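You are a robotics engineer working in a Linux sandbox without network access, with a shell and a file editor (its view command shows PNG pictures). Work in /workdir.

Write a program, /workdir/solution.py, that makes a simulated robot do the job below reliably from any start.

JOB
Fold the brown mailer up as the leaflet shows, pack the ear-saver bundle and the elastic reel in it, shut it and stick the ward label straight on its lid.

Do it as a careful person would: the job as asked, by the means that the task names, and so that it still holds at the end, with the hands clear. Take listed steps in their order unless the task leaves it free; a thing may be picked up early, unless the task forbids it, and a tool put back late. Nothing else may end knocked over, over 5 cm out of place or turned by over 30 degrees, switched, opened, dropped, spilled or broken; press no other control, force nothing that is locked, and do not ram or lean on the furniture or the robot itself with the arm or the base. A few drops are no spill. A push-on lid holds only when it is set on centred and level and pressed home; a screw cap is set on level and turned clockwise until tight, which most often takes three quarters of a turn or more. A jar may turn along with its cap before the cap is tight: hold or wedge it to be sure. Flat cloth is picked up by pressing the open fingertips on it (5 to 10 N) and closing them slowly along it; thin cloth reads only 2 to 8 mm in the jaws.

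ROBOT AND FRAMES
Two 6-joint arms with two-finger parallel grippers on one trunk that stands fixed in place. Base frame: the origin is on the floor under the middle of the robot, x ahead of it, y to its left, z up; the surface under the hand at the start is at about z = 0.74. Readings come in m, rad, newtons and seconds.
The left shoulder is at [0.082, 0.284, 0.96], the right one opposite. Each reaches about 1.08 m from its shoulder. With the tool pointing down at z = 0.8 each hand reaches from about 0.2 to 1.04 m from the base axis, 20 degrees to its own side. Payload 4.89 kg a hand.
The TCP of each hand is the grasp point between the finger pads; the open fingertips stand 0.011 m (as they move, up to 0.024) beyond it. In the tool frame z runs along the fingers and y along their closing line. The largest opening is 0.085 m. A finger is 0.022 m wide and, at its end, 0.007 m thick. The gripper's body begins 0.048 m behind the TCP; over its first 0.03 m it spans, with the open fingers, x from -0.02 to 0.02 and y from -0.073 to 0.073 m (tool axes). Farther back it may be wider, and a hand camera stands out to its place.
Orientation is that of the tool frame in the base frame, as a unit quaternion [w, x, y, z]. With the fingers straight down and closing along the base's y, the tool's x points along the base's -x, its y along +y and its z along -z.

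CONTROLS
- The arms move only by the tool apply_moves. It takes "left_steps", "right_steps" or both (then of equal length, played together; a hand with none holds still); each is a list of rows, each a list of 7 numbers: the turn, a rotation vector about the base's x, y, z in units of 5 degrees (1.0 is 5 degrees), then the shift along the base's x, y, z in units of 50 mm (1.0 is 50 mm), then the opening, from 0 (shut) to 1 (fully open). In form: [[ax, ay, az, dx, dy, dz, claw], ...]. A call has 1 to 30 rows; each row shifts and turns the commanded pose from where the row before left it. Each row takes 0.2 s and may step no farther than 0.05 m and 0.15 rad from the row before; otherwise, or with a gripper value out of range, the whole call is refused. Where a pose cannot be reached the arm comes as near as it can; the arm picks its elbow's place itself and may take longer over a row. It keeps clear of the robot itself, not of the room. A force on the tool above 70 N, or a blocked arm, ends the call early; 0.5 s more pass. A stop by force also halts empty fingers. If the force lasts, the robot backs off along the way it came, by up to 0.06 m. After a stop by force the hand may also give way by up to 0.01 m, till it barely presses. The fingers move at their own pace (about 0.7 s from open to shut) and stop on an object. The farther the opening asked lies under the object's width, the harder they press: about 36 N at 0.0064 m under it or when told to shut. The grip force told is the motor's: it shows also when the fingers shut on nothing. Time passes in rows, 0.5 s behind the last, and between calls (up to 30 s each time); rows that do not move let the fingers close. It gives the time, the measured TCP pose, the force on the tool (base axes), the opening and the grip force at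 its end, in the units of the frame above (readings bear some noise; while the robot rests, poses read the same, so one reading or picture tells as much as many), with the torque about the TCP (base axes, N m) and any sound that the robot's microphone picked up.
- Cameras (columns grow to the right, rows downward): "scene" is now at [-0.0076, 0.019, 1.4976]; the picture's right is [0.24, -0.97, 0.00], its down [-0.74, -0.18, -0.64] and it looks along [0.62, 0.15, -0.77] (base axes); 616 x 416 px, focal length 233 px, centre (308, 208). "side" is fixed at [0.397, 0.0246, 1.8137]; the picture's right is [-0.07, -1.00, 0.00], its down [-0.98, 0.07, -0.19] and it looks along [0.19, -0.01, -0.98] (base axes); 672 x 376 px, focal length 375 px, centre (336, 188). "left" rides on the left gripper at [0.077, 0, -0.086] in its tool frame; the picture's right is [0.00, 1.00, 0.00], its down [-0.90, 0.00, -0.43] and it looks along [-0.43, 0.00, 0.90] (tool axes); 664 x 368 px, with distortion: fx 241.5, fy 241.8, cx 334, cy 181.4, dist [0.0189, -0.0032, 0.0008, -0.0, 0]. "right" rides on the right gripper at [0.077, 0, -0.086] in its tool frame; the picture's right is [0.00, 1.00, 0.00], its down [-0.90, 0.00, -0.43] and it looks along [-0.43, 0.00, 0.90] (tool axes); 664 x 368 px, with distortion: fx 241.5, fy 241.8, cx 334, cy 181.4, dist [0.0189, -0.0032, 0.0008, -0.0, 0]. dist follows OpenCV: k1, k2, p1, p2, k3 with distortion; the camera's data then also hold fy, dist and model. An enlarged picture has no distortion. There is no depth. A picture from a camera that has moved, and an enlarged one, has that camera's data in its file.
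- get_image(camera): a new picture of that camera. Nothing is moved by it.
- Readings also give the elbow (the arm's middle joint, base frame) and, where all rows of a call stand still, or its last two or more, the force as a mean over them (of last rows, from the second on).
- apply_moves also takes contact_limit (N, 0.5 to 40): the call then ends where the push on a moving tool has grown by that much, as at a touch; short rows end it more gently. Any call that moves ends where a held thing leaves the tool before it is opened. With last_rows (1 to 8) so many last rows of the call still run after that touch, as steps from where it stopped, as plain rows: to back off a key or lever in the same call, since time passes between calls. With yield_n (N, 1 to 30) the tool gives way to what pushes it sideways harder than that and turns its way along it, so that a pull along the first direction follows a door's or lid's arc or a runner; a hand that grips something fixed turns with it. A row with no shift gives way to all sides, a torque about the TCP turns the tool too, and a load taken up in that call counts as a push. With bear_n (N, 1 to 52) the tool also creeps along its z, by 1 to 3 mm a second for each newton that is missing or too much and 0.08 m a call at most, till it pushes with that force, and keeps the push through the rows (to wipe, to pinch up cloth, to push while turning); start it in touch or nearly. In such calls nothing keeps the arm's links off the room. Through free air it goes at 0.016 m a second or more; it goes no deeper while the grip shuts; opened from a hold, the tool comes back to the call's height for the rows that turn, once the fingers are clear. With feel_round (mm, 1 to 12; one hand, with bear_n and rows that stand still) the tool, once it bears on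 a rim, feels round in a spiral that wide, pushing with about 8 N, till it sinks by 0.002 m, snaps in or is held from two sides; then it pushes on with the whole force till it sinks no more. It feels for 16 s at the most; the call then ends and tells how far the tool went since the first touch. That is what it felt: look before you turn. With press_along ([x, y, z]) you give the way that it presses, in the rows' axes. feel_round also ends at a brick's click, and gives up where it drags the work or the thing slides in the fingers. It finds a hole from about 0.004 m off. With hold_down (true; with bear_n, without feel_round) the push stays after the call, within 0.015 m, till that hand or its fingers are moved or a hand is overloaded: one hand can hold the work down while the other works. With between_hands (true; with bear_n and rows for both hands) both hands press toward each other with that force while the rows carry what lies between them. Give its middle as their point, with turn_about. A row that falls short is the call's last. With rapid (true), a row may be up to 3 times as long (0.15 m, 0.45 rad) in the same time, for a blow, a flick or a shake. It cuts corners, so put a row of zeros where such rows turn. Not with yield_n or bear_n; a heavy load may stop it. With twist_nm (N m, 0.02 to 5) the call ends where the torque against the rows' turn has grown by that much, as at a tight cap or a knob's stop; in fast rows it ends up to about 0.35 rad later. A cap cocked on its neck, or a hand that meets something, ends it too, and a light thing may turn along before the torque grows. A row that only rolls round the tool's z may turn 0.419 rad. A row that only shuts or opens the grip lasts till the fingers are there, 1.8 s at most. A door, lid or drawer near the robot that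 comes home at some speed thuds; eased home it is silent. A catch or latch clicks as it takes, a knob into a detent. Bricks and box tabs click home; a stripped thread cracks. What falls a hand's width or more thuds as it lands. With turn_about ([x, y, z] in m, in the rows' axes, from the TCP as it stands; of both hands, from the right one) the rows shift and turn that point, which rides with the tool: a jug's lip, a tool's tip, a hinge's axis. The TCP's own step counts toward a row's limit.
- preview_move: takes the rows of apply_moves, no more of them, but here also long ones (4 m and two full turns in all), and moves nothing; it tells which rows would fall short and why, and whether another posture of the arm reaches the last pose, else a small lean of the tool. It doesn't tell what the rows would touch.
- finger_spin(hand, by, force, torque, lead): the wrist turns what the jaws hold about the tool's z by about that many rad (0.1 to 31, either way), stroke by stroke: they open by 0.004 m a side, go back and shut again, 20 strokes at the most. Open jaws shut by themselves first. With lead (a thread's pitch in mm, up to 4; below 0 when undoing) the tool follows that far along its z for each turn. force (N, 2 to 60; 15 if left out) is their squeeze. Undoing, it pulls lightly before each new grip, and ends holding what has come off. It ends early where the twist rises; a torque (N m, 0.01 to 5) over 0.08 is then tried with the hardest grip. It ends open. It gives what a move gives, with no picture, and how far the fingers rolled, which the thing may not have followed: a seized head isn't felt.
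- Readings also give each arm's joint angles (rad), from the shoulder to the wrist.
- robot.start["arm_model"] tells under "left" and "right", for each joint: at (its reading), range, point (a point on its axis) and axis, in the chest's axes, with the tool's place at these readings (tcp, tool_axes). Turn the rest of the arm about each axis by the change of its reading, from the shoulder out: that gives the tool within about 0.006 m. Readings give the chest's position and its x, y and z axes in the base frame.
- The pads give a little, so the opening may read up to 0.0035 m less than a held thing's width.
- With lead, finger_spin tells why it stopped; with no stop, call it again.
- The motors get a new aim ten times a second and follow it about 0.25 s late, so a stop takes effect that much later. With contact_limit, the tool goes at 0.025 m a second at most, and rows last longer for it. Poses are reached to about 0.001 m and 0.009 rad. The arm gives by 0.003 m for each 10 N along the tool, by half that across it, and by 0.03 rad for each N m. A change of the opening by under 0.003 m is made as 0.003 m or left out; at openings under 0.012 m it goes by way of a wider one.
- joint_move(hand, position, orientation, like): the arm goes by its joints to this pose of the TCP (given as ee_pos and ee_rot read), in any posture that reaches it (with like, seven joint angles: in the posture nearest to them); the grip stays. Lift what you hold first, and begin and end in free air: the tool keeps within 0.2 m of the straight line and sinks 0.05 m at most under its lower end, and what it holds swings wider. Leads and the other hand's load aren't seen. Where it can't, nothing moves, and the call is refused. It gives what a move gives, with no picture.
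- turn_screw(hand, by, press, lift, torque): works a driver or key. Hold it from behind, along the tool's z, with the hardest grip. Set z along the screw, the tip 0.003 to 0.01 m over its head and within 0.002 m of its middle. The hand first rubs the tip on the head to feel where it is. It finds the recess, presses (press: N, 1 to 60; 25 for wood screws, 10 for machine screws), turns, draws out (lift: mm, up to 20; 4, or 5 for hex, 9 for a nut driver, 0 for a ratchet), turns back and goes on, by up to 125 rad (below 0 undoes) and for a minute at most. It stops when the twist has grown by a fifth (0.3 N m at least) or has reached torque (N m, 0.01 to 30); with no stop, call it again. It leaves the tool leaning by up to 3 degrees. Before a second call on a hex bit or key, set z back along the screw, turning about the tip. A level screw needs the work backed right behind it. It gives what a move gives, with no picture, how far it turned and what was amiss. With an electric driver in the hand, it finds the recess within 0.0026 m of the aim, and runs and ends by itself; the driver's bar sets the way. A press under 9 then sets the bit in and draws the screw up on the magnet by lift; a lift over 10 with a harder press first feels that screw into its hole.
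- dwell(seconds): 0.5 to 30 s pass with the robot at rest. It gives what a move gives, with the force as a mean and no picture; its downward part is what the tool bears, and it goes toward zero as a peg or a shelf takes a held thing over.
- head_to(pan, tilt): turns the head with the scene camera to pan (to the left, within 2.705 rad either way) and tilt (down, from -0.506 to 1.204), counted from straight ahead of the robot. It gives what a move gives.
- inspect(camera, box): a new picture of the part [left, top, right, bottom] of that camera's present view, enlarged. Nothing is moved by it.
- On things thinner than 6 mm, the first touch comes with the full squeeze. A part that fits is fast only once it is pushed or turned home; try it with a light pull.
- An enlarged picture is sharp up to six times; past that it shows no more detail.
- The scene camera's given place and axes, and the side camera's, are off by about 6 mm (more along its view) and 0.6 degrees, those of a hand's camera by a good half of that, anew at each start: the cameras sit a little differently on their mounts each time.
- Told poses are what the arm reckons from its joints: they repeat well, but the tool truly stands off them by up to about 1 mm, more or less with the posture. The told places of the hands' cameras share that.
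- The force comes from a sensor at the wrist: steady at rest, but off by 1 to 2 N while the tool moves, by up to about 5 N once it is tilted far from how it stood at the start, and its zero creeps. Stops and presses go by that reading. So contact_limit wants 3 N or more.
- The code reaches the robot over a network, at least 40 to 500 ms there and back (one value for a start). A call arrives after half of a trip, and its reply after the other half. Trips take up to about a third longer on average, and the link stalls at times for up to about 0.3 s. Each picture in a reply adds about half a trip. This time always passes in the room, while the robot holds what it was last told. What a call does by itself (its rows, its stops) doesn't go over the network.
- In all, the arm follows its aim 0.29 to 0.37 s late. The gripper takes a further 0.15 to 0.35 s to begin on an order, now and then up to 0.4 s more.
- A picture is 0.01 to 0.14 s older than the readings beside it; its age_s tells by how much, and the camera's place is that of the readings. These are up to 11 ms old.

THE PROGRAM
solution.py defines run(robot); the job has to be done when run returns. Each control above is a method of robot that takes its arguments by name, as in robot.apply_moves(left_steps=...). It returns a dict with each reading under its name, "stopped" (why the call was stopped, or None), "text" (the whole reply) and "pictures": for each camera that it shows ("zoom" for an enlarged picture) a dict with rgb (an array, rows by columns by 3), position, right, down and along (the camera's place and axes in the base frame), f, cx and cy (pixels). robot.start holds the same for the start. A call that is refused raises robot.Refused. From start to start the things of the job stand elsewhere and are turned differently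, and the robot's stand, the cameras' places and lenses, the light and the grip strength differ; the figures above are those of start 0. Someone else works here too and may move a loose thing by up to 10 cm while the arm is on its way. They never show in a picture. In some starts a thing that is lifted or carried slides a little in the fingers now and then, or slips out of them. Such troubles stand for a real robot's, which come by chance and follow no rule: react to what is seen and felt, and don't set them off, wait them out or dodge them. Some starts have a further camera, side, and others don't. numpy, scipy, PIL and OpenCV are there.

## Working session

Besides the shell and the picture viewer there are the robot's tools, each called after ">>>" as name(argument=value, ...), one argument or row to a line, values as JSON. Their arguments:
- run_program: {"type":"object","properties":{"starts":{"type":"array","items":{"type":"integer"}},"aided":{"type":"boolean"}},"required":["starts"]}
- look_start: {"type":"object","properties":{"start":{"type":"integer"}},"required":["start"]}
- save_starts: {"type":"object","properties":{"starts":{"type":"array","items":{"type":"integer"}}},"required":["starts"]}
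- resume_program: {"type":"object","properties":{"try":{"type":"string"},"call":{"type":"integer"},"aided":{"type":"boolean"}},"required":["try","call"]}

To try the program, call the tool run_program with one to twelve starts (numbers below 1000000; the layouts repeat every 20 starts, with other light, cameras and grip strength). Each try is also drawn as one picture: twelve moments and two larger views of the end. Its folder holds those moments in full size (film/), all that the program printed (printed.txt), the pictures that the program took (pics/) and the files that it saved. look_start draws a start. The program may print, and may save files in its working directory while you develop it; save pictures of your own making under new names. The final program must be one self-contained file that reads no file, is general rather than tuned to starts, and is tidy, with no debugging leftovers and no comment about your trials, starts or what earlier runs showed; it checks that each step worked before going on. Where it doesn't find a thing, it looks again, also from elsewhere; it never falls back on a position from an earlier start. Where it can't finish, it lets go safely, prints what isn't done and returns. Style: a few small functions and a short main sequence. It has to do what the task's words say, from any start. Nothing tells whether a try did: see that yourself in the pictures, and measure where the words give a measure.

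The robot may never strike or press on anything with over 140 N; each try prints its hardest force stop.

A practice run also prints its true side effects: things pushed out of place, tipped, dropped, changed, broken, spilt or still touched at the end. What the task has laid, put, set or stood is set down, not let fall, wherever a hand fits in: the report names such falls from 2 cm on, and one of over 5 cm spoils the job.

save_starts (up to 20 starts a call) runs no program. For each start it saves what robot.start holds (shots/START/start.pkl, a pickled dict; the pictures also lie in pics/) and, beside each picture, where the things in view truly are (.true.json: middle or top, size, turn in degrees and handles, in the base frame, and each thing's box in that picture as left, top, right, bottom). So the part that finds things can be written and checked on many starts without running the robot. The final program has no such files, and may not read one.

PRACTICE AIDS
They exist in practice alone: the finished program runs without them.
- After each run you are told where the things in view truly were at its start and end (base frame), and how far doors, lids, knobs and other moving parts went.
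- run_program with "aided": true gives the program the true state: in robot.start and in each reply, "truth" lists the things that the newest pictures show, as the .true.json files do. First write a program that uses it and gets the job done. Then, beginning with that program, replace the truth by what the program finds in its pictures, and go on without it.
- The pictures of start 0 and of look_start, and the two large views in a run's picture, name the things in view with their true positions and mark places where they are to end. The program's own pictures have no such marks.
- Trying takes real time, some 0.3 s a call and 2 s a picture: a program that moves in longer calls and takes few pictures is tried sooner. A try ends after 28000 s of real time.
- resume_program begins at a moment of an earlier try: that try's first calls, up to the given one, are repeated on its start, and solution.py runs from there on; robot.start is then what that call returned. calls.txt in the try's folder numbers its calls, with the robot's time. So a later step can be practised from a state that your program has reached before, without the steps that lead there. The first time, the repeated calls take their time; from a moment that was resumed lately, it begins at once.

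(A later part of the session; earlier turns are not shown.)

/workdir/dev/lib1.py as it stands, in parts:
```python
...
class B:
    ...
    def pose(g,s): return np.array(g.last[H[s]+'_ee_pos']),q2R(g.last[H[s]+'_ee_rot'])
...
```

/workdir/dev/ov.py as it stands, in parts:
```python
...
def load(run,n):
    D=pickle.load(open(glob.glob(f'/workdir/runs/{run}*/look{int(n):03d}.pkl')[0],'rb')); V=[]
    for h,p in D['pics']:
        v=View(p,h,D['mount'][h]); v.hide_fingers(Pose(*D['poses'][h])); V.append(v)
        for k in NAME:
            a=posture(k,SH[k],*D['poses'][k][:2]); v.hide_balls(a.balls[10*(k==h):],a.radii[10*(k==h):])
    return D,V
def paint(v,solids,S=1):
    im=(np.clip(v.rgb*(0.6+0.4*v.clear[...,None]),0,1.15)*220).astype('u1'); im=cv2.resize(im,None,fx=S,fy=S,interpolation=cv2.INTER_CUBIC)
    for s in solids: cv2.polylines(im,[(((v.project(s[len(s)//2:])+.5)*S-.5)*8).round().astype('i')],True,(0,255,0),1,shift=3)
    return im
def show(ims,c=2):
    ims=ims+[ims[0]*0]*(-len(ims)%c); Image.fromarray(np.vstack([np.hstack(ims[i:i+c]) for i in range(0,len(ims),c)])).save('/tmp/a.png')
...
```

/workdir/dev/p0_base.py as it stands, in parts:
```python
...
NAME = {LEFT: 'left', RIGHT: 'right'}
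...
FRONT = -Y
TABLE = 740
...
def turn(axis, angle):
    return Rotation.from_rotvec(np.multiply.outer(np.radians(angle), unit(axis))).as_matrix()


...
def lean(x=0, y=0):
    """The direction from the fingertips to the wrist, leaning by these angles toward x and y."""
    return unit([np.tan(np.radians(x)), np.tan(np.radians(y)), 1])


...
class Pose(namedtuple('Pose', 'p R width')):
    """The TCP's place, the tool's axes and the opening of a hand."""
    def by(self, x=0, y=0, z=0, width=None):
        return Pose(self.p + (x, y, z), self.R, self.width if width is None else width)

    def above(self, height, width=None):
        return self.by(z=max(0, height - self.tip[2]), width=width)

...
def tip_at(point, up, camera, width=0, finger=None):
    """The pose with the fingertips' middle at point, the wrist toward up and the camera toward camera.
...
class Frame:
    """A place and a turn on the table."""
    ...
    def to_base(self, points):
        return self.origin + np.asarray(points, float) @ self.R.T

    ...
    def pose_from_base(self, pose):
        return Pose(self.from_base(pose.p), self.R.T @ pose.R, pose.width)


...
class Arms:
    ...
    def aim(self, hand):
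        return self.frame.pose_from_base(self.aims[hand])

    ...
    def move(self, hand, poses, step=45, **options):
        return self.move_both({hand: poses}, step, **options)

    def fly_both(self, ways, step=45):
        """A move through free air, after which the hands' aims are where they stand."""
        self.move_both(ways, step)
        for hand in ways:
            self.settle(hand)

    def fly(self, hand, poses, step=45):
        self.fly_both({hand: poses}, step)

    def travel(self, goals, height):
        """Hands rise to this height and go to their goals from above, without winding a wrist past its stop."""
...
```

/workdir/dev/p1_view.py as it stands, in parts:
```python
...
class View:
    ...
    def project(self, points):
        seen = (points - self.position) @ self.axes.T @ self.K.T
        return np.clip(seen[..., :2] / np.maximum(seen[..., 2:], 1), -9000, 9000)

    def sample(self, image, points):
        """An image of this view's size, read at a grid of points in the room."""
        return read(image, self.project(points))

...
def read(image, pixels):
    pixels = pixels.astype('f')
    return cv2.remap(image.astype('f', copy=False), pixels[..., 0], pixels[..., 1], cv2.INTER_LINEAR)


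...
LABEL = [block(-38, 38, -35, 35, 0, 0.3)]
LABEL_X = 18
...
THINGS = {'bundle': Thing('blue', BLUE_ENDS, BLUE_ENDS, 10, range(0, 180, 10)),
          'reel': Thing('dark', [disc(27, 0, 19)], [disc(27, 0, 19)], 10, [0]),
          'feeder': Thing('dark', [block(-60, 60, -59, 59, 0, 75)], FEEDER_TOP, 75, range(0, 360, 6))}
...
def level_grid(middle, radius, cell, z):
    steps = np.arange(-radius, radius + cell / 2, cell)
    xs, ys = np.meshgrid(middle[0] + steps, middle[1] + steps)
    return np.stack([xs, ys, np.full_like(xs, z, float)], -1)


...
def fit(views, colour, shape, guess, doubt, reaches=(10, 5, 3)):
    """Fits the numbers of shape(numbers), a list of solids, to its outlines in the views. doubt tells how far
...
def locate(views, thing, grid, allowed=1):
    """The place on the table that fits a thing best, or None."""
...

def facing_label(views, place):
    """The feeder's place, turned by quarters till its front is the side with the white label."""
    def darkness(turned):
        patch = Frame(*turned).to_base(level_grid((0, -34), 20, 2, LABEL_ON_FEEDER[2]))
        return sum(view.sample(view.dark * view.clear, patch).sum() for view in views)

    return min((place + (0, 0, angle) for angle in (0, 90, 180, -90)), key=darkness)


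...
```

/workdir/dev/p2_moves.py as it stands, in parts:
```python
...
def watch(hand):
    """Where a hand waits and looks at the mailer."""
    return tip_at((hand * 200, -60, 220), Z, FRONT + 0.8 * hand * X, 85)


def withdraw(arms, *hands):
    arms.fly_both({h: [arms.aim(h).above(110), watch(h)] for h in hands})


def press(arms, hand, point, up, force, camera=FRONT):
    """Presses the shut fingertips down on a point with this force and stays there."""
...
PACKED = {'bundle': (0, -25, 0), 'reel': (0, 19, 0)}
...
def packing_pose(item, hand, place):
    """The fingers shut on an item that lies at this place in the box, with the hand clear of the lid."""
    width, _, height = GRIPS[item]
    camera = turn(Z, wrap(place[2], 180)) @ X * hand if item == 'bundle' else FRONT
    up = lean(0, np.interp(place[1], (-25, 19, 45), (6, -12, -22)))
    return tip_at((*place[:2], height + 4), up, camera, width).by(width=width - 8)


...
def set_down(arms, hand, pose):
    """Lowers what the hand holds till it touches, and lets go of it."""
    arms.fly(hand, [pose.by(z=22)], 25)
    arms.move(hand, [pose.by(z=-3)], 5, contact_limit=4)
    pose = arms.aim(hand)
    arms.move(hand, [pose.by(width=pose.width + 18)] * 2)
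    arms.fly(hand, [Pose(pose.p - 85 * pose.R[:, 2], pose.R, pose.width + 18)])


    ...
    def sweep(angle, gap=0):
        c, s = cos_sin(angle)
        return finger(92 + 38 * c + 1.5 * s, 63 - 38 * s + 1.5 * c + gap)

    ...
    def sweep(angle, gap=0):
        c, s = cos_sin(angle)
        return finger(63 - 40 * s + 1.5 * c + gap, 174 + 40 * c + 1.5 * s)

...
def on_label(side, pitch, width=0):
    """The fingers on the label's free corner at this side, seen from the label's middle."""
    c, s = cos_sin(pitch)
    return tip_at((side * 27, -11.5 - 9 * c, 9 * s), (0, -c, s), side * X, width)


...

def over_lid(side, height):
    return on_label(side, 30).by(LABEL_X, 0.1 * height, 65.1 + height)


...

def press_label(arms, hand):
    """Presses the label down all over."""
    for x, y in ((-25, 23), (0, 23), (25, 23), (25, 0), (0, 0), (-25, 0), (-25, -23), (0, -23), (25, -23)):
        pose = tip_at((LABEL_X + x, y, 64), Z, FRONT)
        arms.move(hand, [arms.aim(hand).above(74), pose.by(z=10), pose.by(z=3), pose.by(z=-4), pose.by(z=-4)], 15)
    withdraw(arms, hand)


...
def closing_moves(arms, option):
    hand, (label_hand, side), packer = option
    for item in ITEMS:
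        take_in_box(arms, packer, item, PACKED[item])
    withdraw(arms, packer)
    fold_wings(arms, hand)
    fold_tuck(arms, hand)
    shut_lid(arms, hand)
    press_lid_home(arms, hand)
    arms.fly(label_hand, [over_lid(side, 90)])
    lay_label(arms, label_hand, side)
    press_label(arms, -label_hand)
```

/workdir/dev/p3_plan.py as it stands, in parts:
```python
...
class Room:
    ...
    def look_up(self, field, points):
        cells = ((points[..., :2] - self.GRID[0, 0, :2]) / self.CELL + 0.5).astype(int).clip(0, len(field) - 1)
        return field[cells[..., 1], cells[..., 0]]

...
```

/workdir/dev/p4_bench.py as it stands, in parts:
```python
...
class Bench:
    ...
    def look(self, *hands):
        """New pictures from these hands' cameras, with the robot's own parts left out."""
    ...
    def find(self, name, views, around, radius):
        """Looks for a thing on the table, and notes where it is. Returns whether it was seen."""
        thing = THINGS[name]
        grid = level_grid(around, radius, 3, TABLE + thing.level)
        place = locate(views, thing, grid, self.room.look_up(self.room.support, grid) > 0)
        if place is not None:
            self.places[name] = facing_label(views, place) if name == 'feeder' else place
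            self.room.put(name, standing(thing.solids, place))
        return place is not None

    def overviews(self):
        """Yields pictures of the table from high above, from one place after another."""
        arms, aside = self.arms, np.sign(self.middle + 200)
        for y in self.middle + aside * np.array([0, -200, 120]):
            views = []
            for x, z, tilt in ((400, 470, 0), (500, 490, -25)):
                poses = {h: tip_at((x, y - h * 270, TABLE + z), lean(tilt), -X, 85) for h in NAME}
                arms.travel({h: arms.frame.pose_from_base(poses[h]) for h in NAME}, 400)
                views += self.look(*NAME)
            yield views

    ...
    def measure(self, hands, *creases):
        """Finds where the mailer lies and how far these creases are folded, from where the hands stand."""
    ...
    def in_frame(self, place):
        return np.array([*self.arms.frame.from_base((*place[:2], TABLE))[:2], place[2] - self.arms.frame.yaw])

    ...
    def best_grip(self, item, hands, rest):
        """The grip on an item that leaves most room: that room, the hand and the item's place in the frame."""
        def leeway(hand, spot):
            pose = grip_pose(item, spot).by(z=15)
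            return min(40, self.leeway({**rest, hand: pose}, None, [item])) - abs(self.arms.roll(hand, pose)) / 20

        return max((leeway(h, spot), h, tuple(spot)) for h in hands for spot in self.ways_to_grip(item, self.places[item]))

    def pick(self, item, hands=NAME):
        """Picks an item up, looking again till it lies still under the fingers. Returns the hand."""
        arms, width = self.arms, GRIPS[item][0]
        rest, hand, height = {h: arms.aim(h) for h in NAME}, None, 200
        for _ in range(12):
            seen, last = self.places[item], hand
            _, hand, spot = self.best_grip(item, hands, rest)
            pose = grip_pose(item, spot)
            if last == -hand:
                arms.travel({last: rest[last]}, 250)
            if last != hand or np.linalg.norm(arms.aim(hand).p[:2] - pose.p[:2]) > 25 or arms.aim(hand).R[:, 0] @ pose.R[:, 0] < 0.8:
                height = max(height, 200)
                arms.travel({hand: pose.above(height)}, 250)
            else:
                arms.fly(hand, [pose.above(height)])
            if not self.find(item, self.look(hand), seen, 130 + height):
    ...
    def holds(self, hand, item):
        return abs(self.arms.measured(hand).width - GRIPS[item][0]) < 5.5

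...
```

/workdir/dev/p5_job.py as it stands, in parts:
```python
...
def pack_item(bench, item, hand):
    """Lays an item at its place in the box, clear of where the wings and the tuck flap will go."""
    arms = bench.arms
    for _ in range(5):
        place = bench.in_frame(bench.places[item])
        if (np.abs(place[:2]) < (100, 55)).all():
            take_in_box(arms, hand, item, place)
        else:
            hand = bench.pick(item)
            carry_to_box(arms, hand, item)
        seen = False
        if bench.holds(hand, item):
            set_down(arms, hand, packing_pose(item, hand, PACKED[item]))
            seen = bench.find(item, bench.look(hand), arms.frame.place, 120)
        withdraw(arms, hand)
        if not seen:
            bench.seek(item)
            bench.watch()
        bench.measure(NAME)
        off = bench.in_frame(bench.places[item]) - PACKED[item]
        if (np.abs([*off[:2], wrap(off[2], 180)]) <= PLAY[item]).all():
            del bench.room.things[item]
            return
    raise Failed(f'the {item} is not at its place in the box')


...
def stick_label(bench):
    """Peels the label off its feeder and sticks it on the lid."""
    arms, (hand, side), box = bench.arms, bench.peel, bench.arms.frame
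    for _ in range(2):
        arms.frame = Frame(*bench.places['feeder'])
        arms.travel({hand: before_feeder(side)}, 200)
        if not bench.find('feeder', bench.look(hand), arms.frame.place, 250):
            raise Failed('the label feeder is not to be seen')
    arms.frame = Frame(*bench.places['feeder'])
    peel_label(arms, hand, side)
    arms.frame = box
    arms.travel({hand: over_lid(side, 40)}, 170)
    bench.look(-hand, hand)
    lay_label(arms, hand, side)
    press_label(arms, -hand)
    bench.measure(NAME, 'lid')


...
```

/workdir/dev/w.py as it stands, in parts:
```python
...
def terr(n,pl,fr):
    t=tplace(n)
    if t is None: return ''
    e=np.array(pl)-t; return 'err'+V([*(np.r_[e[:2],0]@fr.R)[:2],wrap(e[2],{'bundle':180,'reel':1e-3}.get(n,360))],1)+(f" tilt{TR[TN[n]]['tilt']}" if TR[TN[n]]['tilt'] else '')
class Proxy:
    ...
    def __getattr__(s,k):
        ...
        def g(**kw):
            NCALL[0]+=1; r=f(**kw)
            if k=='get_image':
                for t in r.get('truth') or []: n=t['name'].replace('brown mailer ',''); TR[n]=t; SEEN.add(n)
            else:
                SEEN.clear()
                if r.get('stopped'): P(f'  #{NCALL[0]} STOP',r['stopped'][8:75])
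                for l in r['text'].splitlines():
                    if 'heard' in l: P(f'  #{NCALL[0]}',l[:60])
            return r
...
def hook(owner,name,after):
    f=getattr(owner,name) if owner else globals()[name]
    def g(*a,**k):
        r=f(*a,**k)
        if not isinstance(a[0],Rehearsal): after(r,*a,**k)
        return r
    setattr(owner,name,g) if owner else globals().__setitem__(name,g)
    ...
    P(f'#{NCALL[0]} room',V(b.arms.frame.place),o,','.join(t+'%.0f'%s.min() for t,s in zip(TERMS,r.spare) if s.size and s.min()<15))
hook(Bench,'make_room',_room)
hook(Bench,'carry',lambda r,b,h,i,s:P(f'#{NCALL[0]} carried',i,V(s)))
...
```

>>> resume_program(
  try="046_start54",
  call=141,
  aided=true,
)

```text
start 54: the program ran to its end; ended at 392 s after 45 calls; force stops 0; side effects: none; picture: runs/047_start54/film.png
truly, at the start (base frame, m): brown mailer middle [0.561, -0.001, 0.741], turned -65.0 degrees; ear-saver bundle middle [0.587, 0.301, 0.749], turned 50.0 degrees; brown mailer inside top [0.564, 0.001, 0.743], turned -65.0 degrees; elastic reel middle [0.515, 0.365, 0.749], turned -49.0 degrees; ward label middle [0.782, -0.295, 0.815], turned -75.0 degrees; brown mailer right inner wall middle [0.646, -0.186, 0.741], turned to 0.0 degrees (shut 90.0, open 0.0); brown mailer right wall top middle [0.632, -0.155, 0.741], turned to 0.0 degrees (shut 90.0, open 0.0); brown mailer right front ear middle [0.534, -0.15, 0.741], turned to -0.0 degrees (shut 90.0, open 0.0); brown mailer right outer wall middle [0.617, -0.123, 0.741], turned to -0.0 degrees (shut 90.0, open 0.0); brown mailer left lid wing middle [0.671, 0.177, 0.741], turned to 0.0 degrees (shut 90.0, open 0.0); brown mailer left back ear middle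 [0.587, 0.149, 0.741], turned to 0.0 degrees (shut 90.0, open 0.0); brown mailer left inner wall middle [0.475, 0.185, 0.741], turned to 0.0 degrees (shut 90.0, open 0.0); brown mailer left wall top middle [0.49, 0.154, 0.741], turned to 0.0 degrees (shut 90.0, open 0.0); brown mailer left outer wall middle [0.504, 0.122, 0.741], turned to -0.0 degrees (shut 90.0, open 0.0); brown mailer right back ear middle [0.692, -0.078, 0.741], turned to 0.0 degrees (shut 90.0, open 0.0); label feeder middle [0.828, -0.283, 0.777], turned -75.0 degrees
truly, at the end (base frame, m): brown mailer middle [0.521, -0.045, 0.741], turned -87.0 degrees; ear-saver bundle middle [0.496, -0.044, 0.752], turned -87.0 degrees; brown mailer inside top [0.525, -0.045, 0.743], turned -87.0 degrees; elastic reel middle [0.542, -0.044, 0.752], turned -59.0 degrees; ward label middle [0.782, -0.295, 0.815], turned -75.0 degrees; leaflet middle [0.918, 0.241, 0.873], turned -44.0 degrees; brown mailer right lid wing middle [0.586, -0.157, 0.86], turned to 0.5 degrees (shut 90.0, open 0.0); brown mailer right wall top middle [0.526, -0.145, 0.805], turned to 88.6 degrees (shut 90.0, open 0.0); brown mailer tuck flap middle [0.584, -0.042, 0.942], turned to -0.0 degrees (shut 90.0, open 0.0); brown mailer right outer wall middle [0.527, -0.148, 0.773], turned to 89.6 degrees (shut 90.0, open 0.0); brown mailer right inner wall middle [0.526, -0.141, 0.774], turned to 90.8 degrees (shut 90.0, open 0.0); brown mailer right back ear middle [0.558, -0.143, 0.772], turned to 89.5 degrees (shut 90.0, open 0.0); brown mailer lid middle [0.581, -0.042, 0.859], turned to -1.4 degrees (shut 90.0, open 0.0); brown mailer front wall middle [0.465, -0.048, 0.773], turned to 89.7 degrees (shut 90.0, open 0.0);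 brown mailer back wall middle [0.578, -0.042, 0.773], turned to 89.2 degrees (shut 90.0, open 0.0); brown mailer left lid wing middle [0.575, 0.073, 0.86], turned to 0.1 degrees (shut 90.0, open 0.0)
truly, parts that move: brown mailer right inner wall turns from 90 (shut) to 0 (open) degrees: 0 at the start, 0 to 105.1 on the way, 90.8 at the end; brown mailer right wall top turns from 90 (shut) to 0 (open) degrees: 0 at the start, 0 to 95 on the way, 88.6 at the end; brown mailer right front ear turns from 90 (shut) to 0 (open) degrees: -0 at the start, -0.5 to 160.5 on the way, 89.5 at the end; brown mailer right outer wall turns from 90 (shut) to 0 (open) degrees: -0 at the start, -0.1 to 90.4 on the way, 89.6 at the end; brown mailer left lid wing turns from 90 (shut) to 0 (open) degrees: 0 at the start, 0 to 0.1 on the way, 0.1 at the end; brown mailer left back ear turns from 90 (shut) to 0 (open) degrees: 0 at the start, -62.8 to 155.4 on the way, 89.5 at the end; brown mailer left inner wall turns from 90 (shut) to 0 (open) degrees: 0 at the start, 0 to 100.7 on the way, 94 at the end; brown mailer left wall top turns from 90 (shut) to 0 (open) degrees: 0 at the start, -1 to 88.7 on the way, 85.3 at the end
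The left hand could not be lifted clear.
```

```bash
cd /workdir; dev/lg
```

```text
## 047_start54
#141 room [522 -45 273] (-1, (1, 1), -1) 
#143 find bundle [-342 85 -223]err[0.0 1.9 0.0]
#145 find bundle [-343 86 -223]err[-0.7 2.4 -0.0]
  #152 STOP in row 5 (left hand): the force on the tool changed by as much as w
#155 find bundle [-1 -25 -180]err[1.2 0.8 -0.2]
#158 meas [523 -45 273] q0.89 err[-0.1 1.8 -0.1]  
#160 find reel [-409 13 -273]err[0.2 0.5 -0.0]
#162 find reel [-409 13 -261]err[0.4 -0.2 0.0]
  #169 STOP in row 6 (left hand): the force on the tool changed by as much as w
#172 find reel NOT SEEN
#179 find reel NOT SEEN
#179 find reel [-152 490 -390]err[-152.6 471.1 0.0]
#182 meas [523 -45 273] q0.89 err[-0.3 1.8 -0.0]  
#183 FAIL Failed('an arm did not get there: out of reach') @ pack pack_item pick travel fly_both move_both play 
 #184 end  err[-0.3 1.8 -0.0]
```

```bash
cd /workdir/dev; cat > t8.py <<'E'
exec(open('/workdir/dev/ov.py').read().split("if __name__")[0])
ims=[]
for r,n in (('047',172),('047',162)):
    D,V=load(r,n); v=V[0]; ims.append(paint(v,[])); r_,g,b=np.moveaxis(v.rgb,2,0)
    ims.append((np.dstack([v.dark,np.minimum(v.brown,1),v.dark*0])*255).astype('u1'))
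    P=D['truth']['elastic reel']['centre']; c=np.array(P)*1e3
    for off in ((18,0,9),(0,20,9),(40,0,-6),(0,45,-6),(0,-45,-6)): px=v.project(c+off).round().astype(int); print(off,v.rgb[px[1],px[0]].round(2),end=' ')
    print()
show(ims)
E
python t8.py
```

```text
(18, 0, 9) [0.08 0.04 0.02] (0, 20, 9) [0.07 0.04 0.03] (40, 0, -6) [0.09 0.05 0.02] (0, 45, -6) [0.24 0.16 0.02] (0, -45, -6) [0.36 0.27 0.11] 
(18, 0, 9) [0.15 0.14 0.14] (0, 20, 9) [0.15 0.13 0.15] (40, 0, -6) [0.37 0.36 0.35] (0, 45, -6) [1. 1. 1.] (0, -45, -6) [0.92 0.91 0.92] 
```

View /tmp/a.png

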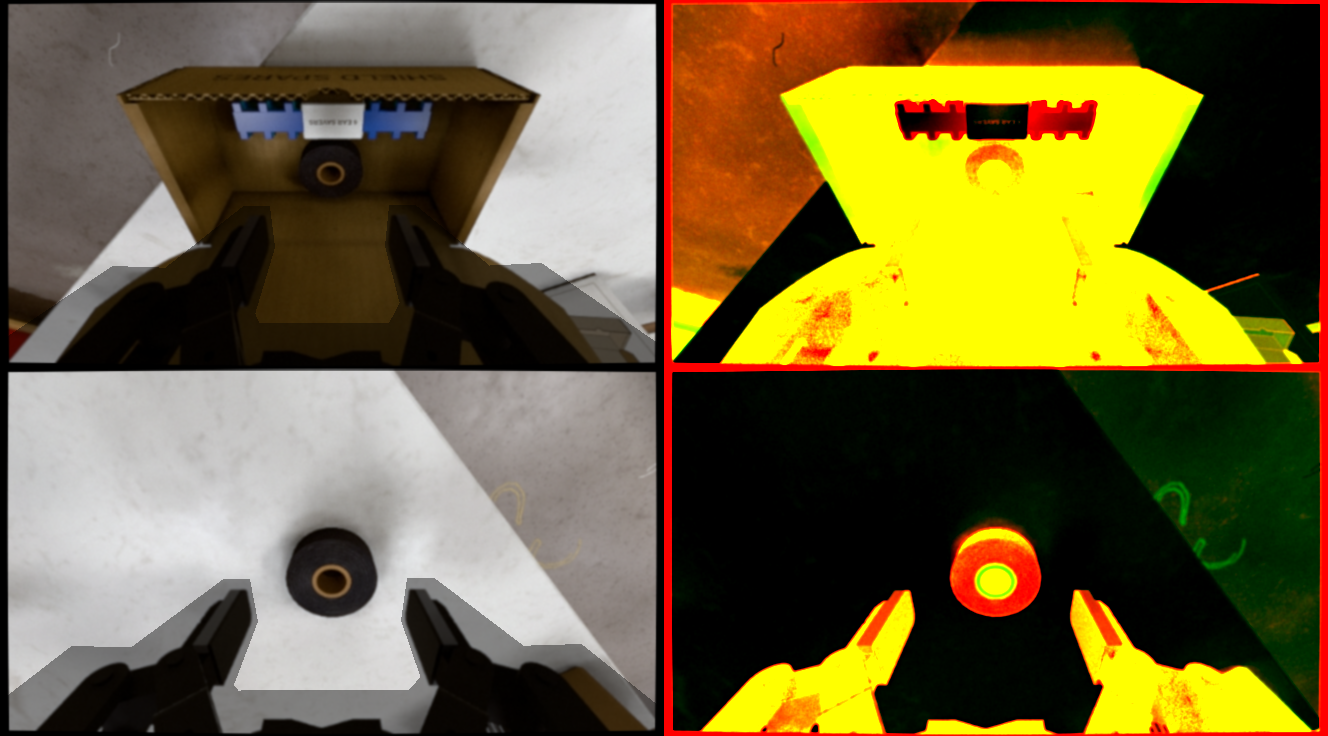

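```bash
cd /workdir/dev; python - <<'E'
s=open('p1_view.py').read()
s=s.replace('''def facing_label(''','''def reel_in_box(view, frame):
    """The place of the reel in the box's shade, told by its pale core in a black ring, or None."""
    grid = frame.to_base(level_grid((0, 0), 110, 1, 22))
    radius = np.linalg.norm(level_grid((0, 0), 22, 1, 0), axis=-1)
    match = cv2.matchTemplate(view.sample(np.log(view.rgb[..., 0] + 0.03), grid), (radius < 11.5).astype('f'),
                              cv2.TM_CCOEFF_NORMED, mask=((radius > 9) & (radius < 22)).astype('f'))
    grid = grid[22:-22, 22:-22]
    match = np.nan_to_num(match, posinf=0) * view.sample(view.clear, grid)
    return np.array([*grid.reshape(-1, 3)[match.argmax(), :2], frame.yaw]) if match.max() > 0.55 else None


def facing_label(''')
open('p1_view.py','w').write(s)
s=open('p4_bench.py').read()
s=s.replace("""        place = locate(views, thing, grid, self.room.look_up(self.room.support, grid) > 0)
""","""        allowed = self.room.look_up(self.room.support, grid) > 0
        if name in self.places:
            allowed &= self.room.look_up(self.room.things['tall'][1], grid) > -20
        place = locate(views, thing, grid, allowed)
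""")
s=s.replace("""    def overviews(self):""",'''    def find_in_box(self, item, hand):
        """Looks for an item from a hand that stands over the box. Returns whether it was seen."""
        views, frame = self.look(hand), self.arms.frame
        if item == 'reel':
            place = reel_in_box(views[0], frame)
        else:
            place = locate(views, THINGS[item], level_grid(frame.origin, 100, 3, TABLE + 13))
        if place is not None:
            self.places[item] = place
        return place is not None

    def overviews(self):''')
s=s.replace("""        views = []
        for more in self.overviews():
            views += more
""","""        views = []
        for more in self.overviews():
            views, self.places = views + more, {}
""")
s=s.replace("""            _, hand, spot = self.best_grip(item, hands, rest)
""","""            leeway, hand, spot = self.best_grip(item, hands, rest)
            if leeway < -40:
                break
""")
open('p4_bench.py','w').write(s)
s=open('p2_moves.py').read()
s=s.replace("""    arms.fly(hand, [Pose(pose.p - 85 * pose.R[:, 2], pose.R, pose.width + 18)])
""","""    arms.fly(hand, [Pose(pose.p - 95 * pose.R[:, 2], pose.R, pose.width + 18)])
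""")
open('p2_moves.py','w').write(s)
s=open('p5_job.py').read()
a=s.index("        seen = False\n"); b=s.index("        withdraw(arms, hand)\n        if not seen")
s=s[:a]+"""        pose = packing_pose(item, hand, PACKED[item])
        if bench.holds(hand, item):
            set_down(arms, hand, pose)
        arms.fly(hand, [pose.above(110, 85).by(y=-15)])
        seen = bench.find_in_box(item, hand)
"""+s[b:]
s=s.replace("            del bench.room.things[item]\n            return\n","            bench.room.things.pop(item, None)\n            return\n")
open('p5_job.py','w').write(s)
s=open('w.py').read()
s=s.replace("hook(Bench,'make_room'","hook(Bench,'find_in_box',lambda r,b,n,*a:P(f'#{NCALL[0]} inbox',n,V(b.in_frame(b.places[n]))+terr(n,b.places[n],b.arms.frame) if r else 'NOT SEEN'))\nhook(Bench,'make_room'")
s=s.replace("if r.get('stopped'): P(","if r.get('stopped') and 'by as much as' not in r['stopped']: P(")
open('w.py','w').write(s)
E
./mkd; cat > t8.py <<'E'
exec(open('/workdir/dev/ov.py').read().split("if __name__")[0])
mt=cv2.matchTemplate
def m2(*a,**k):
    r=mt(*a,**k); q=np.nan_to_num(r,posinf=0); i=np.unravel_index(q.argmax(),q.shape); q2=q.copy(); q2[max(0,i[0]-25):i[0]+25,max(0,i[1]-25):i[1]+25]=0; print('%.2f %.2f'%(q.max(),q2.max()),end=' '); return r
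cv2.matchTemplate=m2
for r,n in (('047',172),('047',155),('047',179),('047',182)):
    D,V=load(r,n); print(reel_in_box(V[0],Frame(*D['frame'])))
E
python t8.py
```

```text
0.87 0.41 [543.85896606 -44.70527669 272.87739507]
0.37 0.31 None
0.74 0.29 [542.759829   -42.75799712 272.87739507]
0.76 0.46 [541.81128867 -43.80693527 272.87739507]
```

>>> resume_program(
  try="046_start54",
  call=141,
  aided=true,
)

```text
start 54: the program ran to its end; ended at 532 s after 110 calls; force stops 0; side effects: none; picture: runs/048_start54/film.png
truly, at the start (base frame, m): brown mailer middle [0.561, -0.001, 0.741], turned -65.0 degrees; ear-saver bundle middle [0.587, 0.301, 0.749], turned 50.0 degrees; brown mailer inside top [0.564, 0.001, 0.743], turned -65.0 degrees; elastic reel middle [0.515, 0.365, 0.749], turned -49.0 degrees; ward label middle [0.782, -0.295, 0.815], turned -75.0 degrees; brown mailer right inner wall middle [0.646, -0.186, 0.741], turned to 0.0 degrees (shut 90.0, open 0.0); brown mailer right wall top middle [0.632, -0.155, 0.741], turned to 0.0 degrees (shut 90.0, open 0.0); brown mailer right front ear middle [0.534, -0.15, 0.741], turned to -0.0 degrees (shut 90.0, open 0.0); brown mailer right outer wall middle [0.617, -0.123, 0.741], turned to -0.0 degrees (shut 90.0, open 0.0); brown mailer left lid wing middle [0.671, 0.177, 0.741], turned to 0.0 degrees (shut 90.0, open 0.0); brown mailer left back ear middle [0.587, 0.149, 0.741], turned to 0.0 degrees (shut 90.0, open 0.0); brown mailer left inner wall middle [0.475, 0.185, 0.741], turned to 0.0 degrees (shut 90.0, open 0.0); brown mailer left wall top middle [0.49, 0.154, 0.741], turned to 0.0 degrees (shut 90.0, open 0.0); brown mailer left outer wall middle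 [0.504, 0.122, 0.741], turned to -0.0 degrees (shut 90.0, open 0.0); brown mailer right back ear middle [0.692, -0.078, 0.741], turned to 0.0 degrees (shut 90.0, open 0.0); label feeder middle [0.828, -0.283, 0.777], turned -75.0 degrees
truly, at the end (base frame, m): ward label middle [0.529, -0.066, 0.804], turned -90.0 degrees; brown mailer right wall top middle [0.531, -0.146, 0.805], turned to 88.4 degrees (shut 90.0, open 0.0); brown mailer left wall top middle [0.518, 0.054, 0.805], turned to 84.3 degrees (shut 90.0, open 0.0); brown mailer right outer wall middle [0.531, -0.15, 0.773], turned to 89.6 degrees (shut 90.0, open 0.0); brown mailer left outer wall middle [0.518, 0.057, 0.773], turned to 89.6 degrees (shut 90.0, open 0.0); brown mailer left inner wall middle [0.518, 0.05, 0.774], turned to 95.0 degrees (shut 90.0, open 0.0); brown mailer right inner wall middle [0.531, -0.143, 0.774], turned to 91.0 degrees (shut 90.0, open 0.0); brown mailer right lid wing middle [0.531, -0.133, 0.78], turned to 103.2 degrees (shut 90.0, open 0.0); brown mailer left lid wing middle [0.52, 0.04, 0.78], turned to 103.2 degrees (shut 90.0, open 0.0); brown mailer lid middle [0.525, -0.046, 0.802], turned to 91.5 degrees (shut 90.0, open 0.0); brown mailer front wall middle [0.468, -0.05, 0.773], turned to 89.4 degrees (shut 90.0, open 0.0); brown mailer back wall middle [0.58, -0.043, 0.773], turned to 90.9 degrees (shut 90.0, open 0.0); label feeder middle [0.827, -0.282, 0.777], turned -77.0 degrees
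truly, parts that move: brown mailer right inner wall turns from 90 (shut) to 0 (open) degrees: 0 at the start, 0 to 91 on the way, 91 at the end; brown mailer right wall top turns from 90 (shut) to 0 (open) degrees: 0 at the start, 0 to 88.6 on the way, 88.4 at the end; brown mailer right front ear turns from 90 (shut) to 0 (open) degrees: -0 at the start, -0 to 89.5 on the way, 89.5 at the end; brown mailer right outer wall turns from 90 (shut) to 0 (open) degrees: -0 at the start, -0 to 90 on the way, 89.6 at the end; brown mailer left lid wing turns from 90 (shut) to 0 (open) degrees: 0 at the start, 0 to 172 on the way, 103.2 at the end; brown mailer left back ear turns from 90 (shut) to 0 (open) degrees: 0 at the start, 0 to 89.5 on the way, 89.5 at the end; brown mailer left inner wall turns from 90 (shut) to 0 (open) degrees: 0 at the start, 0 to 95 on the way, 95 at the end; brown mailer left wall top turns from 90 (shut) to 0 (open) degrees: 0 at the start, 0 to 85.3 on the way, 84.3 at the end
```

```bash
cd /workdir; dev/lg
```

```text
## 048_start54
#141 room [522 -45 273] (-1, (1, 1), -1) 
#143 find bundle [-342 85 -223]err[-0.1 1.6 -0.4]
#145 find bundle [-343 86 -223]err[-0.8 2.4 0.0]
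#156 inbox bundle [-1 -25 -180]err[1.9 1.3 -0.0]
#159 meas [523 -45 273] q0.87 err[-0.4 1.6 -0.2]  
#161 find reel [-409 12 -272]err[0.0 0.2 -0.0]
#163 find reel [-409 12 -262]err[0.5 0.1 -0.0]
#174 inbox reel [0 21 0]err[0.6 1.5 0.0]
#177 meas [523 -45 273] q0.86 err[-0.2 1.6 -0.4]  
== 3 call 178 t=377 wall=138
 #195 fold_wings llw=104 lwt=85 rlw=172 err[0.7 -1.5 1.6]
  #200 STOP in row 1 (left hand): the held thing left the tool; the commanded p
#203 meas [524 -45 274] q0.88 err[-0.8 -0.3 1.2] [5 110] llw=103 lwt=85 l=4 rlw=104 tf=114
 #210 shut_lid llw=103 lwt=84 rlw=103 err[-0.9 -1.3 1.2]
#217 meas [522 -46 273] q0.82 err[-0.1 -2.7 0.4] [90] liw=95 llw=103 lwt=84 rlw=103
== 4 call 218 t=467 wall=394
#220 find feeder [4 -8 4]err[-0.6 -3.0 0.4]
#222 find feeder [0 -0 -0]err[-0.8 -3.0 0.3]
#250 meas [523 -47 274] q0.83 err[0.3 -2.4 -0.3] [90] liw=95 llw=103 lwt=84 rlw=103
== 5 call 251 t=532 wall=578
```

```bash
cd /workdir; cp solution.py dev/sol_first_full.py; cd dev; ls ../runs/048*/look2*; cat > t8.py <<'E'
exec(open('/workdir/dev/ov.py').read().split("if __name__")[0])
ims=[]
L=sorted(glob.glob('/workdir/runs/048*/look2[2-5]*'))
for f in L[1:]:
    D,V=load('048',f[-7:-4]); print(f[-7:-4],D['truth'].get('ward label'))
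    ims+=[paint(v,[]) for v in V]
show(ims[:5])
E
python t8.py
```

```text
../runs/048_start54/look203.pkl
../runs/048_start54/look217.pkl
../runs/048_start54/look220.pkl
../runs/048_start54/look222.pkl
../runs/048_start54/look231.pkl
../runs/048_start54/look250.pkl
222 {'name': 'ward label', 'centre': [0.782, -0.295, 0.815], 'size': [0.076, 0.07, 0.0], 'yaw': -75.0, 'tilt': 0, 'foot_top_z': [0.815, 0.816]}
231 {'name': 'ward label', 'centre': [0.528, -0.067, 0.832], 'size': [0.076, 0.07, 0.0], 'yaw': -88.0, 'tilt': 37, 'foot_top_z': [0.809, 0.856]}
250 {'name': 'ward label', 'centre': [0.529, -0.066, 0.804], 'size': [0.076, 0.07, 0.0], 'yaw': -90.0, 'tilt': 2, 'foot_top_z': [0.802, 0.806]}
```

View /tmp/a.png

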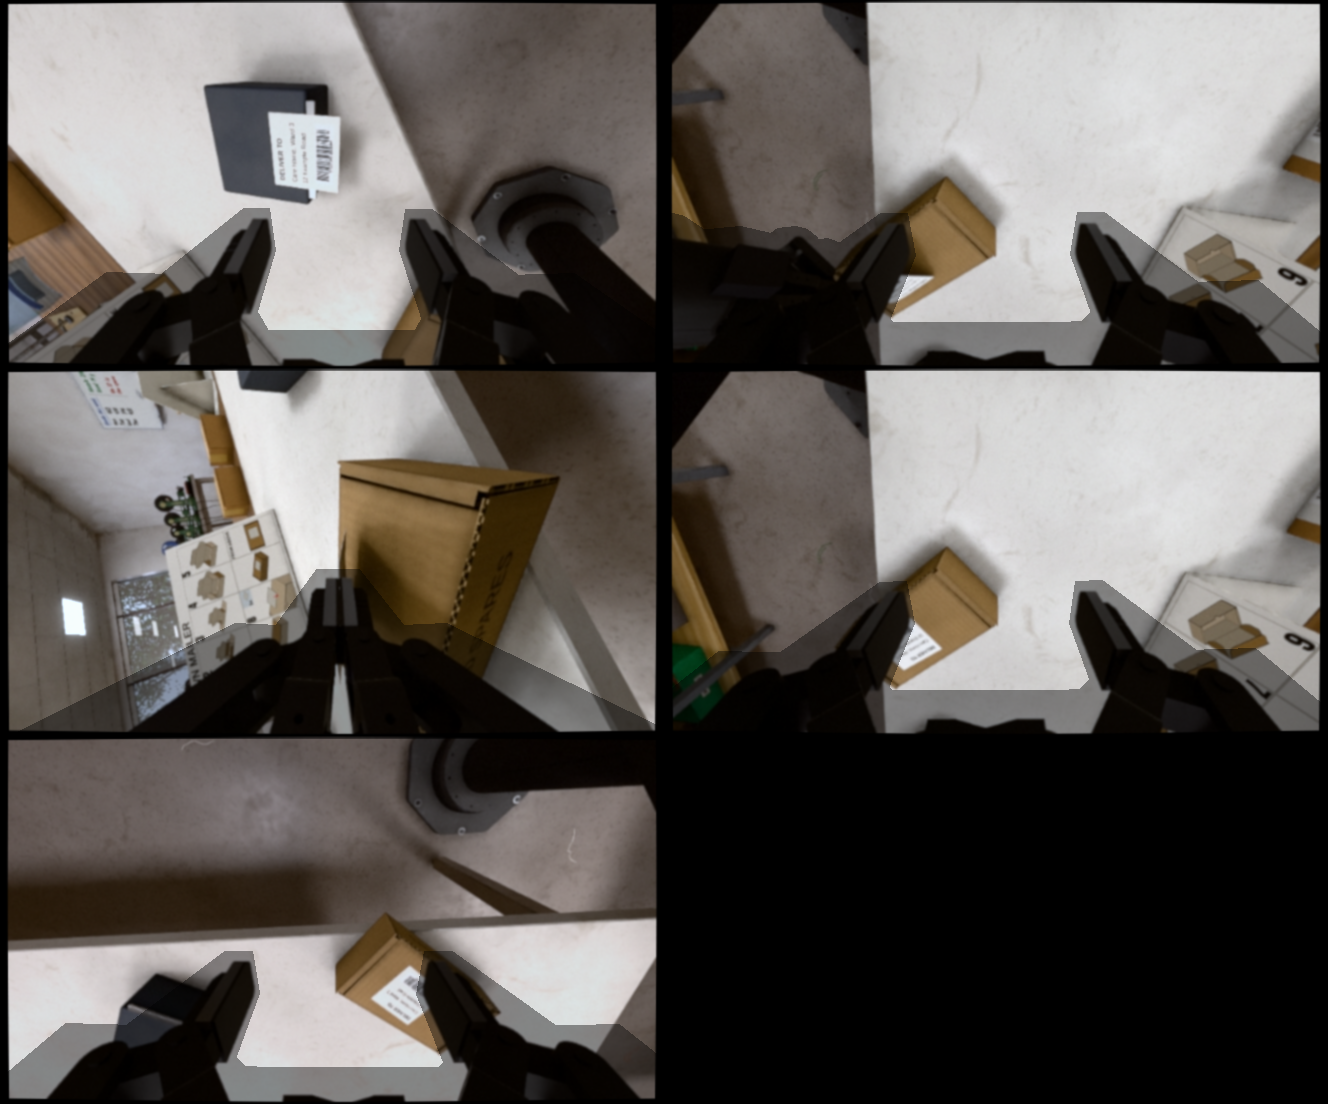

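```bash
cd /workdir/dev; tail -2 ../runs/048_start54/calls.txt; python - <<'E'
s=open('p2_moves.py').read()
a=s.index("def over_lid"); b=s.index("def press_label")
s=s[:a]+'''def over_lid(side, height, pitch=30):
    return on_label(side, pitch).by(LABEL_X, 0.1 * height, 65.1 + height)


def over_label(hand):
    """Where a hand looks down on the label's place."""
    return tip_at((LABEL_X + hand * 95, 15, 165), lean(hand * 12), -hand * X, 85)


def lay_label(arms, hand, side, skew=0):
    """Lays the label on the lid. The other hand presses it there while the fingers open and leave."""
    def at(height):
        pose, back = over_lid(side, height), turn(Z, -skew)
        return Pose(LABEL_X * X + back @ (pose.p - LABEL_X * X), back @ pose.R, 0)

    arms.fly(hand, [at(55)])
    arms.move(hand, [at(height) for height in (40, 22, 12, 5, 0)], 5)
    LOOK(arms)
    press(arms, -hand, (LABEL_X - side * 8, 14, 64), lean(-hand * 20), 14, hand * X)
    pose = arms.aim(hand)
    upward = pose.R[:, 1] * np.sign(pose.R[2, 1])
    arms.move(hand, [pose.by(*upward * width / 2, width) for width in (8, 16, 16)])
    arms.move(hand, [arms.aim(hand).by(0, -30, 8)], 5)
    arms.fly(hand, [arms.aim(hand).by(hand * 60, -30, 70), watch(hand)])


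'''+s[b:]
s=s.replace("""        pose = tip_at((LABEL_X + x, y, 64), Z, FRONT)
        arms.move(hand, [arms.aim(hand).above(74), pose.by(z=10), pose.by(z=3), pose.by(z=-4), pose.by(z=-4)], 15)
    withdraw(arms, hand)
""","""        pose = tip_at((LABEL_X + x, y, 64), Z, -hand * X)
        arms.move(hand, [arms.aim(hand).above(74), pose.by(z=10), pose.by(z=3), pose.by(z=-4), pose.by(z=-4)], 15)
    arms.fly(hand, [arms.aim(hand).above(110), over_label(hand)])
""")
s=s.replace("""    arms.fly(label_hand, [over_lid(side, 90)])
""","""    arms.fly_both({label_hand: [over_lid(side, 55)], -label_hand: [over_label(-label_hand)]})
""")
open('p2_moves.py','w').write(s)
s=open('p5_job.py').read()
s=s.replace("""    arms.travel({hand: over_lid(side, 40)}, 170)
    bench.look(-hand, hand)
    lay_label(arms, hand, side)
    press_label(arms, -hand)
    bench.measure(NAME, 'lid')
""","""    arms.travel({hand: over_lid(side, 55)}, 170)
    arms.fly(-hand, [over_label(-hand)])
    bench.look(-hand, hand)
    arms.fly(hand, [over_lid(side, 55, 12)])
    bench.look(-hand, hand)
    global LOOK
    LOOK = lambda a: bench.look(-hand, hand)
    lay_label(arms, hand, side)
    press_label(arms, -hand)
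    bench.look(-hand)
    withdraw(arms, -hand)
    bench.measure(NAME, 'lid')
""")
open('p5_job.py','w').write(s)
E
./mkd "LOOK=lambda a:0"
```

```text
250 530.4 s get_image
251 532.4 s dwell
```

>>> resume_program(
  try="048_start54",
  call=218,
  aided=true,
)

```text
start 54: the program ran to its end; ended at 545 s after 42 calls; force stops 0; side effects: none; picture: runs/049_start54/film.png
truly, at the start (base frame, m): brown mailer middle [0.561, -0.001, 0.741], turned -65.0 degrees; ear-saver bundle middle [0.587, 0.301, 0.749], turned 50.0 degrees; brown mailer inside top [0.564, 0.001, 0.743], turned -65.0 degrees; elastic reel middle [0.515, 0.365, 0.749], turned -49.0 degrees; ward label middle [0.782, -0.295, 0.815], turned -75.0 degrees; brown mailer right inner wall middle [0.646, -0.186, 0.741], turned to 0.0 degrees (shut 90.0, open 0.0); brown mailer right wall top middle [0.632, -0.155, 0.741], turned to 0.0 degrees (shut 90.0, open 0.0); brown mailer right front ear middle [0.534, -0.15, 0.741], turned to -0.0 degrees (shut 90.0, open 0.0); brown mailer right outer wall middle [0.617, -0.123, 0.741], turned to -0.0 degrees (shut 90.0, open 0.0); brown mailer left lid wing middle [0.671, 0.177, 0.741], turned to 0.0 degrees (shut 90.0, open 0.0); brown mailer left back ear middle [0.587, 0.149, 0.741], turned to 0.0 degrees (shut 90.0, open 0.0); brown mailer left inner wall middle [0.475, 0.185, 0.741], turned to 0.0 degrees (shut 90.0, open 0.0); brown mailer left wall top middle [0.49, 0.154, 0.741], turned to 0.0 degrees (shut 90.0, open 0.0); brown mailer left outer wall middle [0.504, 0.122, 0.741], turned to -0.0 degrees (shut 90.0, open 0.0); brown mailer right back ear middle [0.692, -0.078, 0.741], turned to 0.0 degrees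 (shut 90.0, open 0.0); label feeder middle [0.828, -0.283, 0.777], turned -75.0 degrees
truly, at the end (base frame, m): brown mailer middle [0.525, -0.047, 0.741], turned -87.0 degrees; ear-saver bundle middle [0.498, -0.045, 0.752], turned -87.0 degrees; brown mailer inside top [0.529, -0.046, 0.743], turned -87.0 degrees; elastic reel middle [0.546, -0.045, 0.752], turned -57.0 degrees; ward label middle [0.529, -0.065, 0.804], turned -89.0 degrees; brown mailer left wall top middle [0.519, 0.053, 0.805], turned to 84.2 degrees (shut 90.0, open 0.0); brown mailer right wall top middle [0.53, -0.147, 0.805], turned to 88.3 degrees (shut 90.0, open 0.0); brown mailer left outer wall middle [0.519, 0.057, 0.773], turned to 89.6 degrees (shut 90.0, open 0.0); brown mailer right outer wall middle [0.531, -0.15, 0.773], turned to 89.6 degrees (shut 90.0, open 0.0); brown mailer left inner wall middle [0.519, 0.05, 0.774], turned to 95.1 degrees (shut 90.0, open 0.0); brown mailer left lid wing middle [0.521, 0.04, 0.78], turned to 103.2 degrees (shut 90.0, open 0.0); brown mailer right inner wall middle [0.53, -0.143, 0.774], turned to 91.0 degrees (shut 90.0, open 0.0); brown mailer right lid wing middle [0.531, -0.133, 0.78], turned to 103.2 degrees (shut 90.0, open 0.0); brown mailer lid middle [0.525, -0.047, 0.802], turned to 91.5 degrees (shut 90.0, open 0.0); brown mailer front wall middle [0.468, -0.05, 0.773], turned to 89.4 degrees (shut 90.0, open 0.0); brown mailer tuck flap middle [0.471, -0.05, 0.772], turned to 88.1 degrees (shut 90.0, open 0.0)
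truly, parts that move: brown mailer right inner wall turns from 90 (shut) to 0 (open) degrees: 0 at the start, 0 to 91 on the way, 91 at the end; brown mailer right wall top turns from 90 (shut) to 0 (open) degrees: 0 at the start, 0 to 88.6 on the way, 88.3 at the end; brown mailer right front ear turns from 90 (shut) to 0 (open) degrees: -0 at the start, -0 to 89.5 on the way, 89.5 at the end; brown mailer right outer wall turns from 90 (shut) to 0 (open) degrees: -0 at the start, -0 to 90 on the way, 89.6 at the end; brown mailer left lid wing turns from 90 (shut) to 0 (open) degrees: 0 at the start, 0 to 172 on the way, 103.2 at the end; brown mailer left back ear turns from 90 (shut) to 0 (open) degrees: 0 at the start, 0 to 89.5 on the way, 89.5 at the end; brown mailer left inner wall turns from 90 (shut) to 0 (open) degrees: 0 at the start, 0 to 95.1 on the way, 95.1 at the end; brown mailer left wall top turns from 90 (shut) to 0 (open) degrees: 0 at the start, 0 to 85.3 on the way, 84.2 at the end
```

```bash
cd /workdir; dev/lg; cd dev; cat > t8.py <<'E'
exec(open('/workdir/dev/ov.py').read().split("if __name__")[0])
ims=[]
L=sorted(glob.glob(f'/workdir/runs/{sys.argv[1]}*/look2[2-6]*'))
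for f in L[2:-1]:
    D,V=load(sys.argv[1],f[-7:-4]); print(f[-7:-4],D['truth'].get('ward label'))
    ims+=[paint(v,[])[:300,130:530] for v in V]
show(ims[:7:2]+ims[1:6:2],4)
E
python t8.py 049
```

```text
## 049_start54
#220 find feeder [4 -8 5]err[-0.5 -3.1 0.4]
#222 find feeder [-0 0 -0]err[-1.0 -3.0 0.3]
#259 meas [523 -47 273] q0.84 err[-0.4 -2.4 0.4] [91] liw=95 llw=103 lwt=84 rlw=103
== 5 call 260 t=545 wall=186
232 {'name': 'ward label', 'centre': [0.529, -0.066, 0.847], 'size': [0.076, 0.07, 0.0], 'yaw': -86.0, 'tilt': 38, 'foot_top_z': [0.823, 0.871]}
235 {'name': 'ward label', 'centre': [0.532, -0.065, 0.853], 'size': [0.076, 0.07, 0.0], 'yaw': -88.0, 'tilt': 22, 'foot_top_z': [0.838, 0.868]}
239 {'name': 'ward label', 'centre': [0.529, -0.064, 0.809], 'size': [0.076, 0.07, 0.0], 'yaw': -89.0, 'tilt': 2, 'foot_top_z': [0.803, 0.816]}
256 {'name': 'ward label', 'centre': [0.529, -0.065, 0.804], 'size': [0.076, 0.07, 0.0], 'yaw': -89.0, 'tilt': 2, 'foot_top_z': [0.802, 0.806]}
```

View /tmp/a.png

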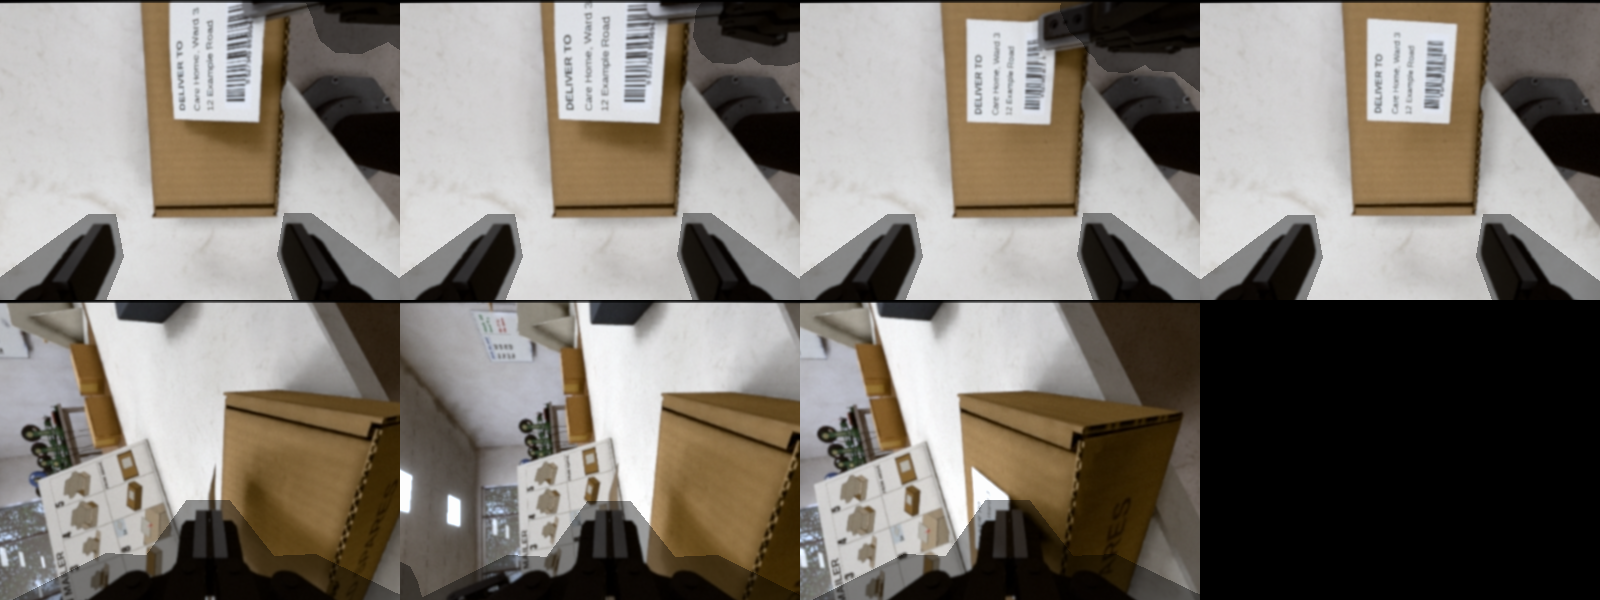

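```bash
cd /workdir/dev; cat > t8.py <<'E'
exec(open('/workdir/dev/ov.py').read().split("if __name__")[0])
ims=[]
def label_shape(frame,pinch,side):
    def shape(n):
        R=turn(X,-n[4])@turn(Y,n[5])@turn(Z,n[3])
        return [frame.to_base(pinch+n[:3]+(LABEL[0]-(side*27,-20.5,0))@R.T)]
    return shape
for n,pitch in ((232,38),(235,20),(239,0),(256,0)):
    D,V=load('049',n); F=Frame(*D['frame']); tip=F.pose_from_base(Pose(*D['poses'][1])).tip if n<239 else np.array([45,-20.5,64])
    sh=label_shape(F,tip,1); 
    g=sweep(V[:1],'pale',sh,[0,0,0,0,pitch,0],[0,0,0,0,0,0])
    r,q=fit(V[:1],'pale',sh,g,[4,4,1,6,4,3] if n<239 else [4,4,.3,6,.5,.3],(12,8,5,3)); print(n,r.round(1),'%.2f'%q,D['frame'].round(1)); ims.append(paint(V[0],sh(r),2)[:300,480:880])
show(ims,4)
E
python t8.py
```

```text
232 [-0.4  4.6 -0.  -2.6 37.  -2.8] 0.83 [522.3 -46.1 273.4]
235 [-0.3  5.4 -0.  -2.9 19.4 -3.4] 0.82 [522.3 -46.1 273.4]
239 [-0.8  6.   0.7 -2.5 -0.9  0.1] 0.77 [522.3 -46.1 273.4]
256 [-0.4  6.4  0.7 -2.7 -0.9  0.1] 0.89 [522.3 -46.1 273.4]
```

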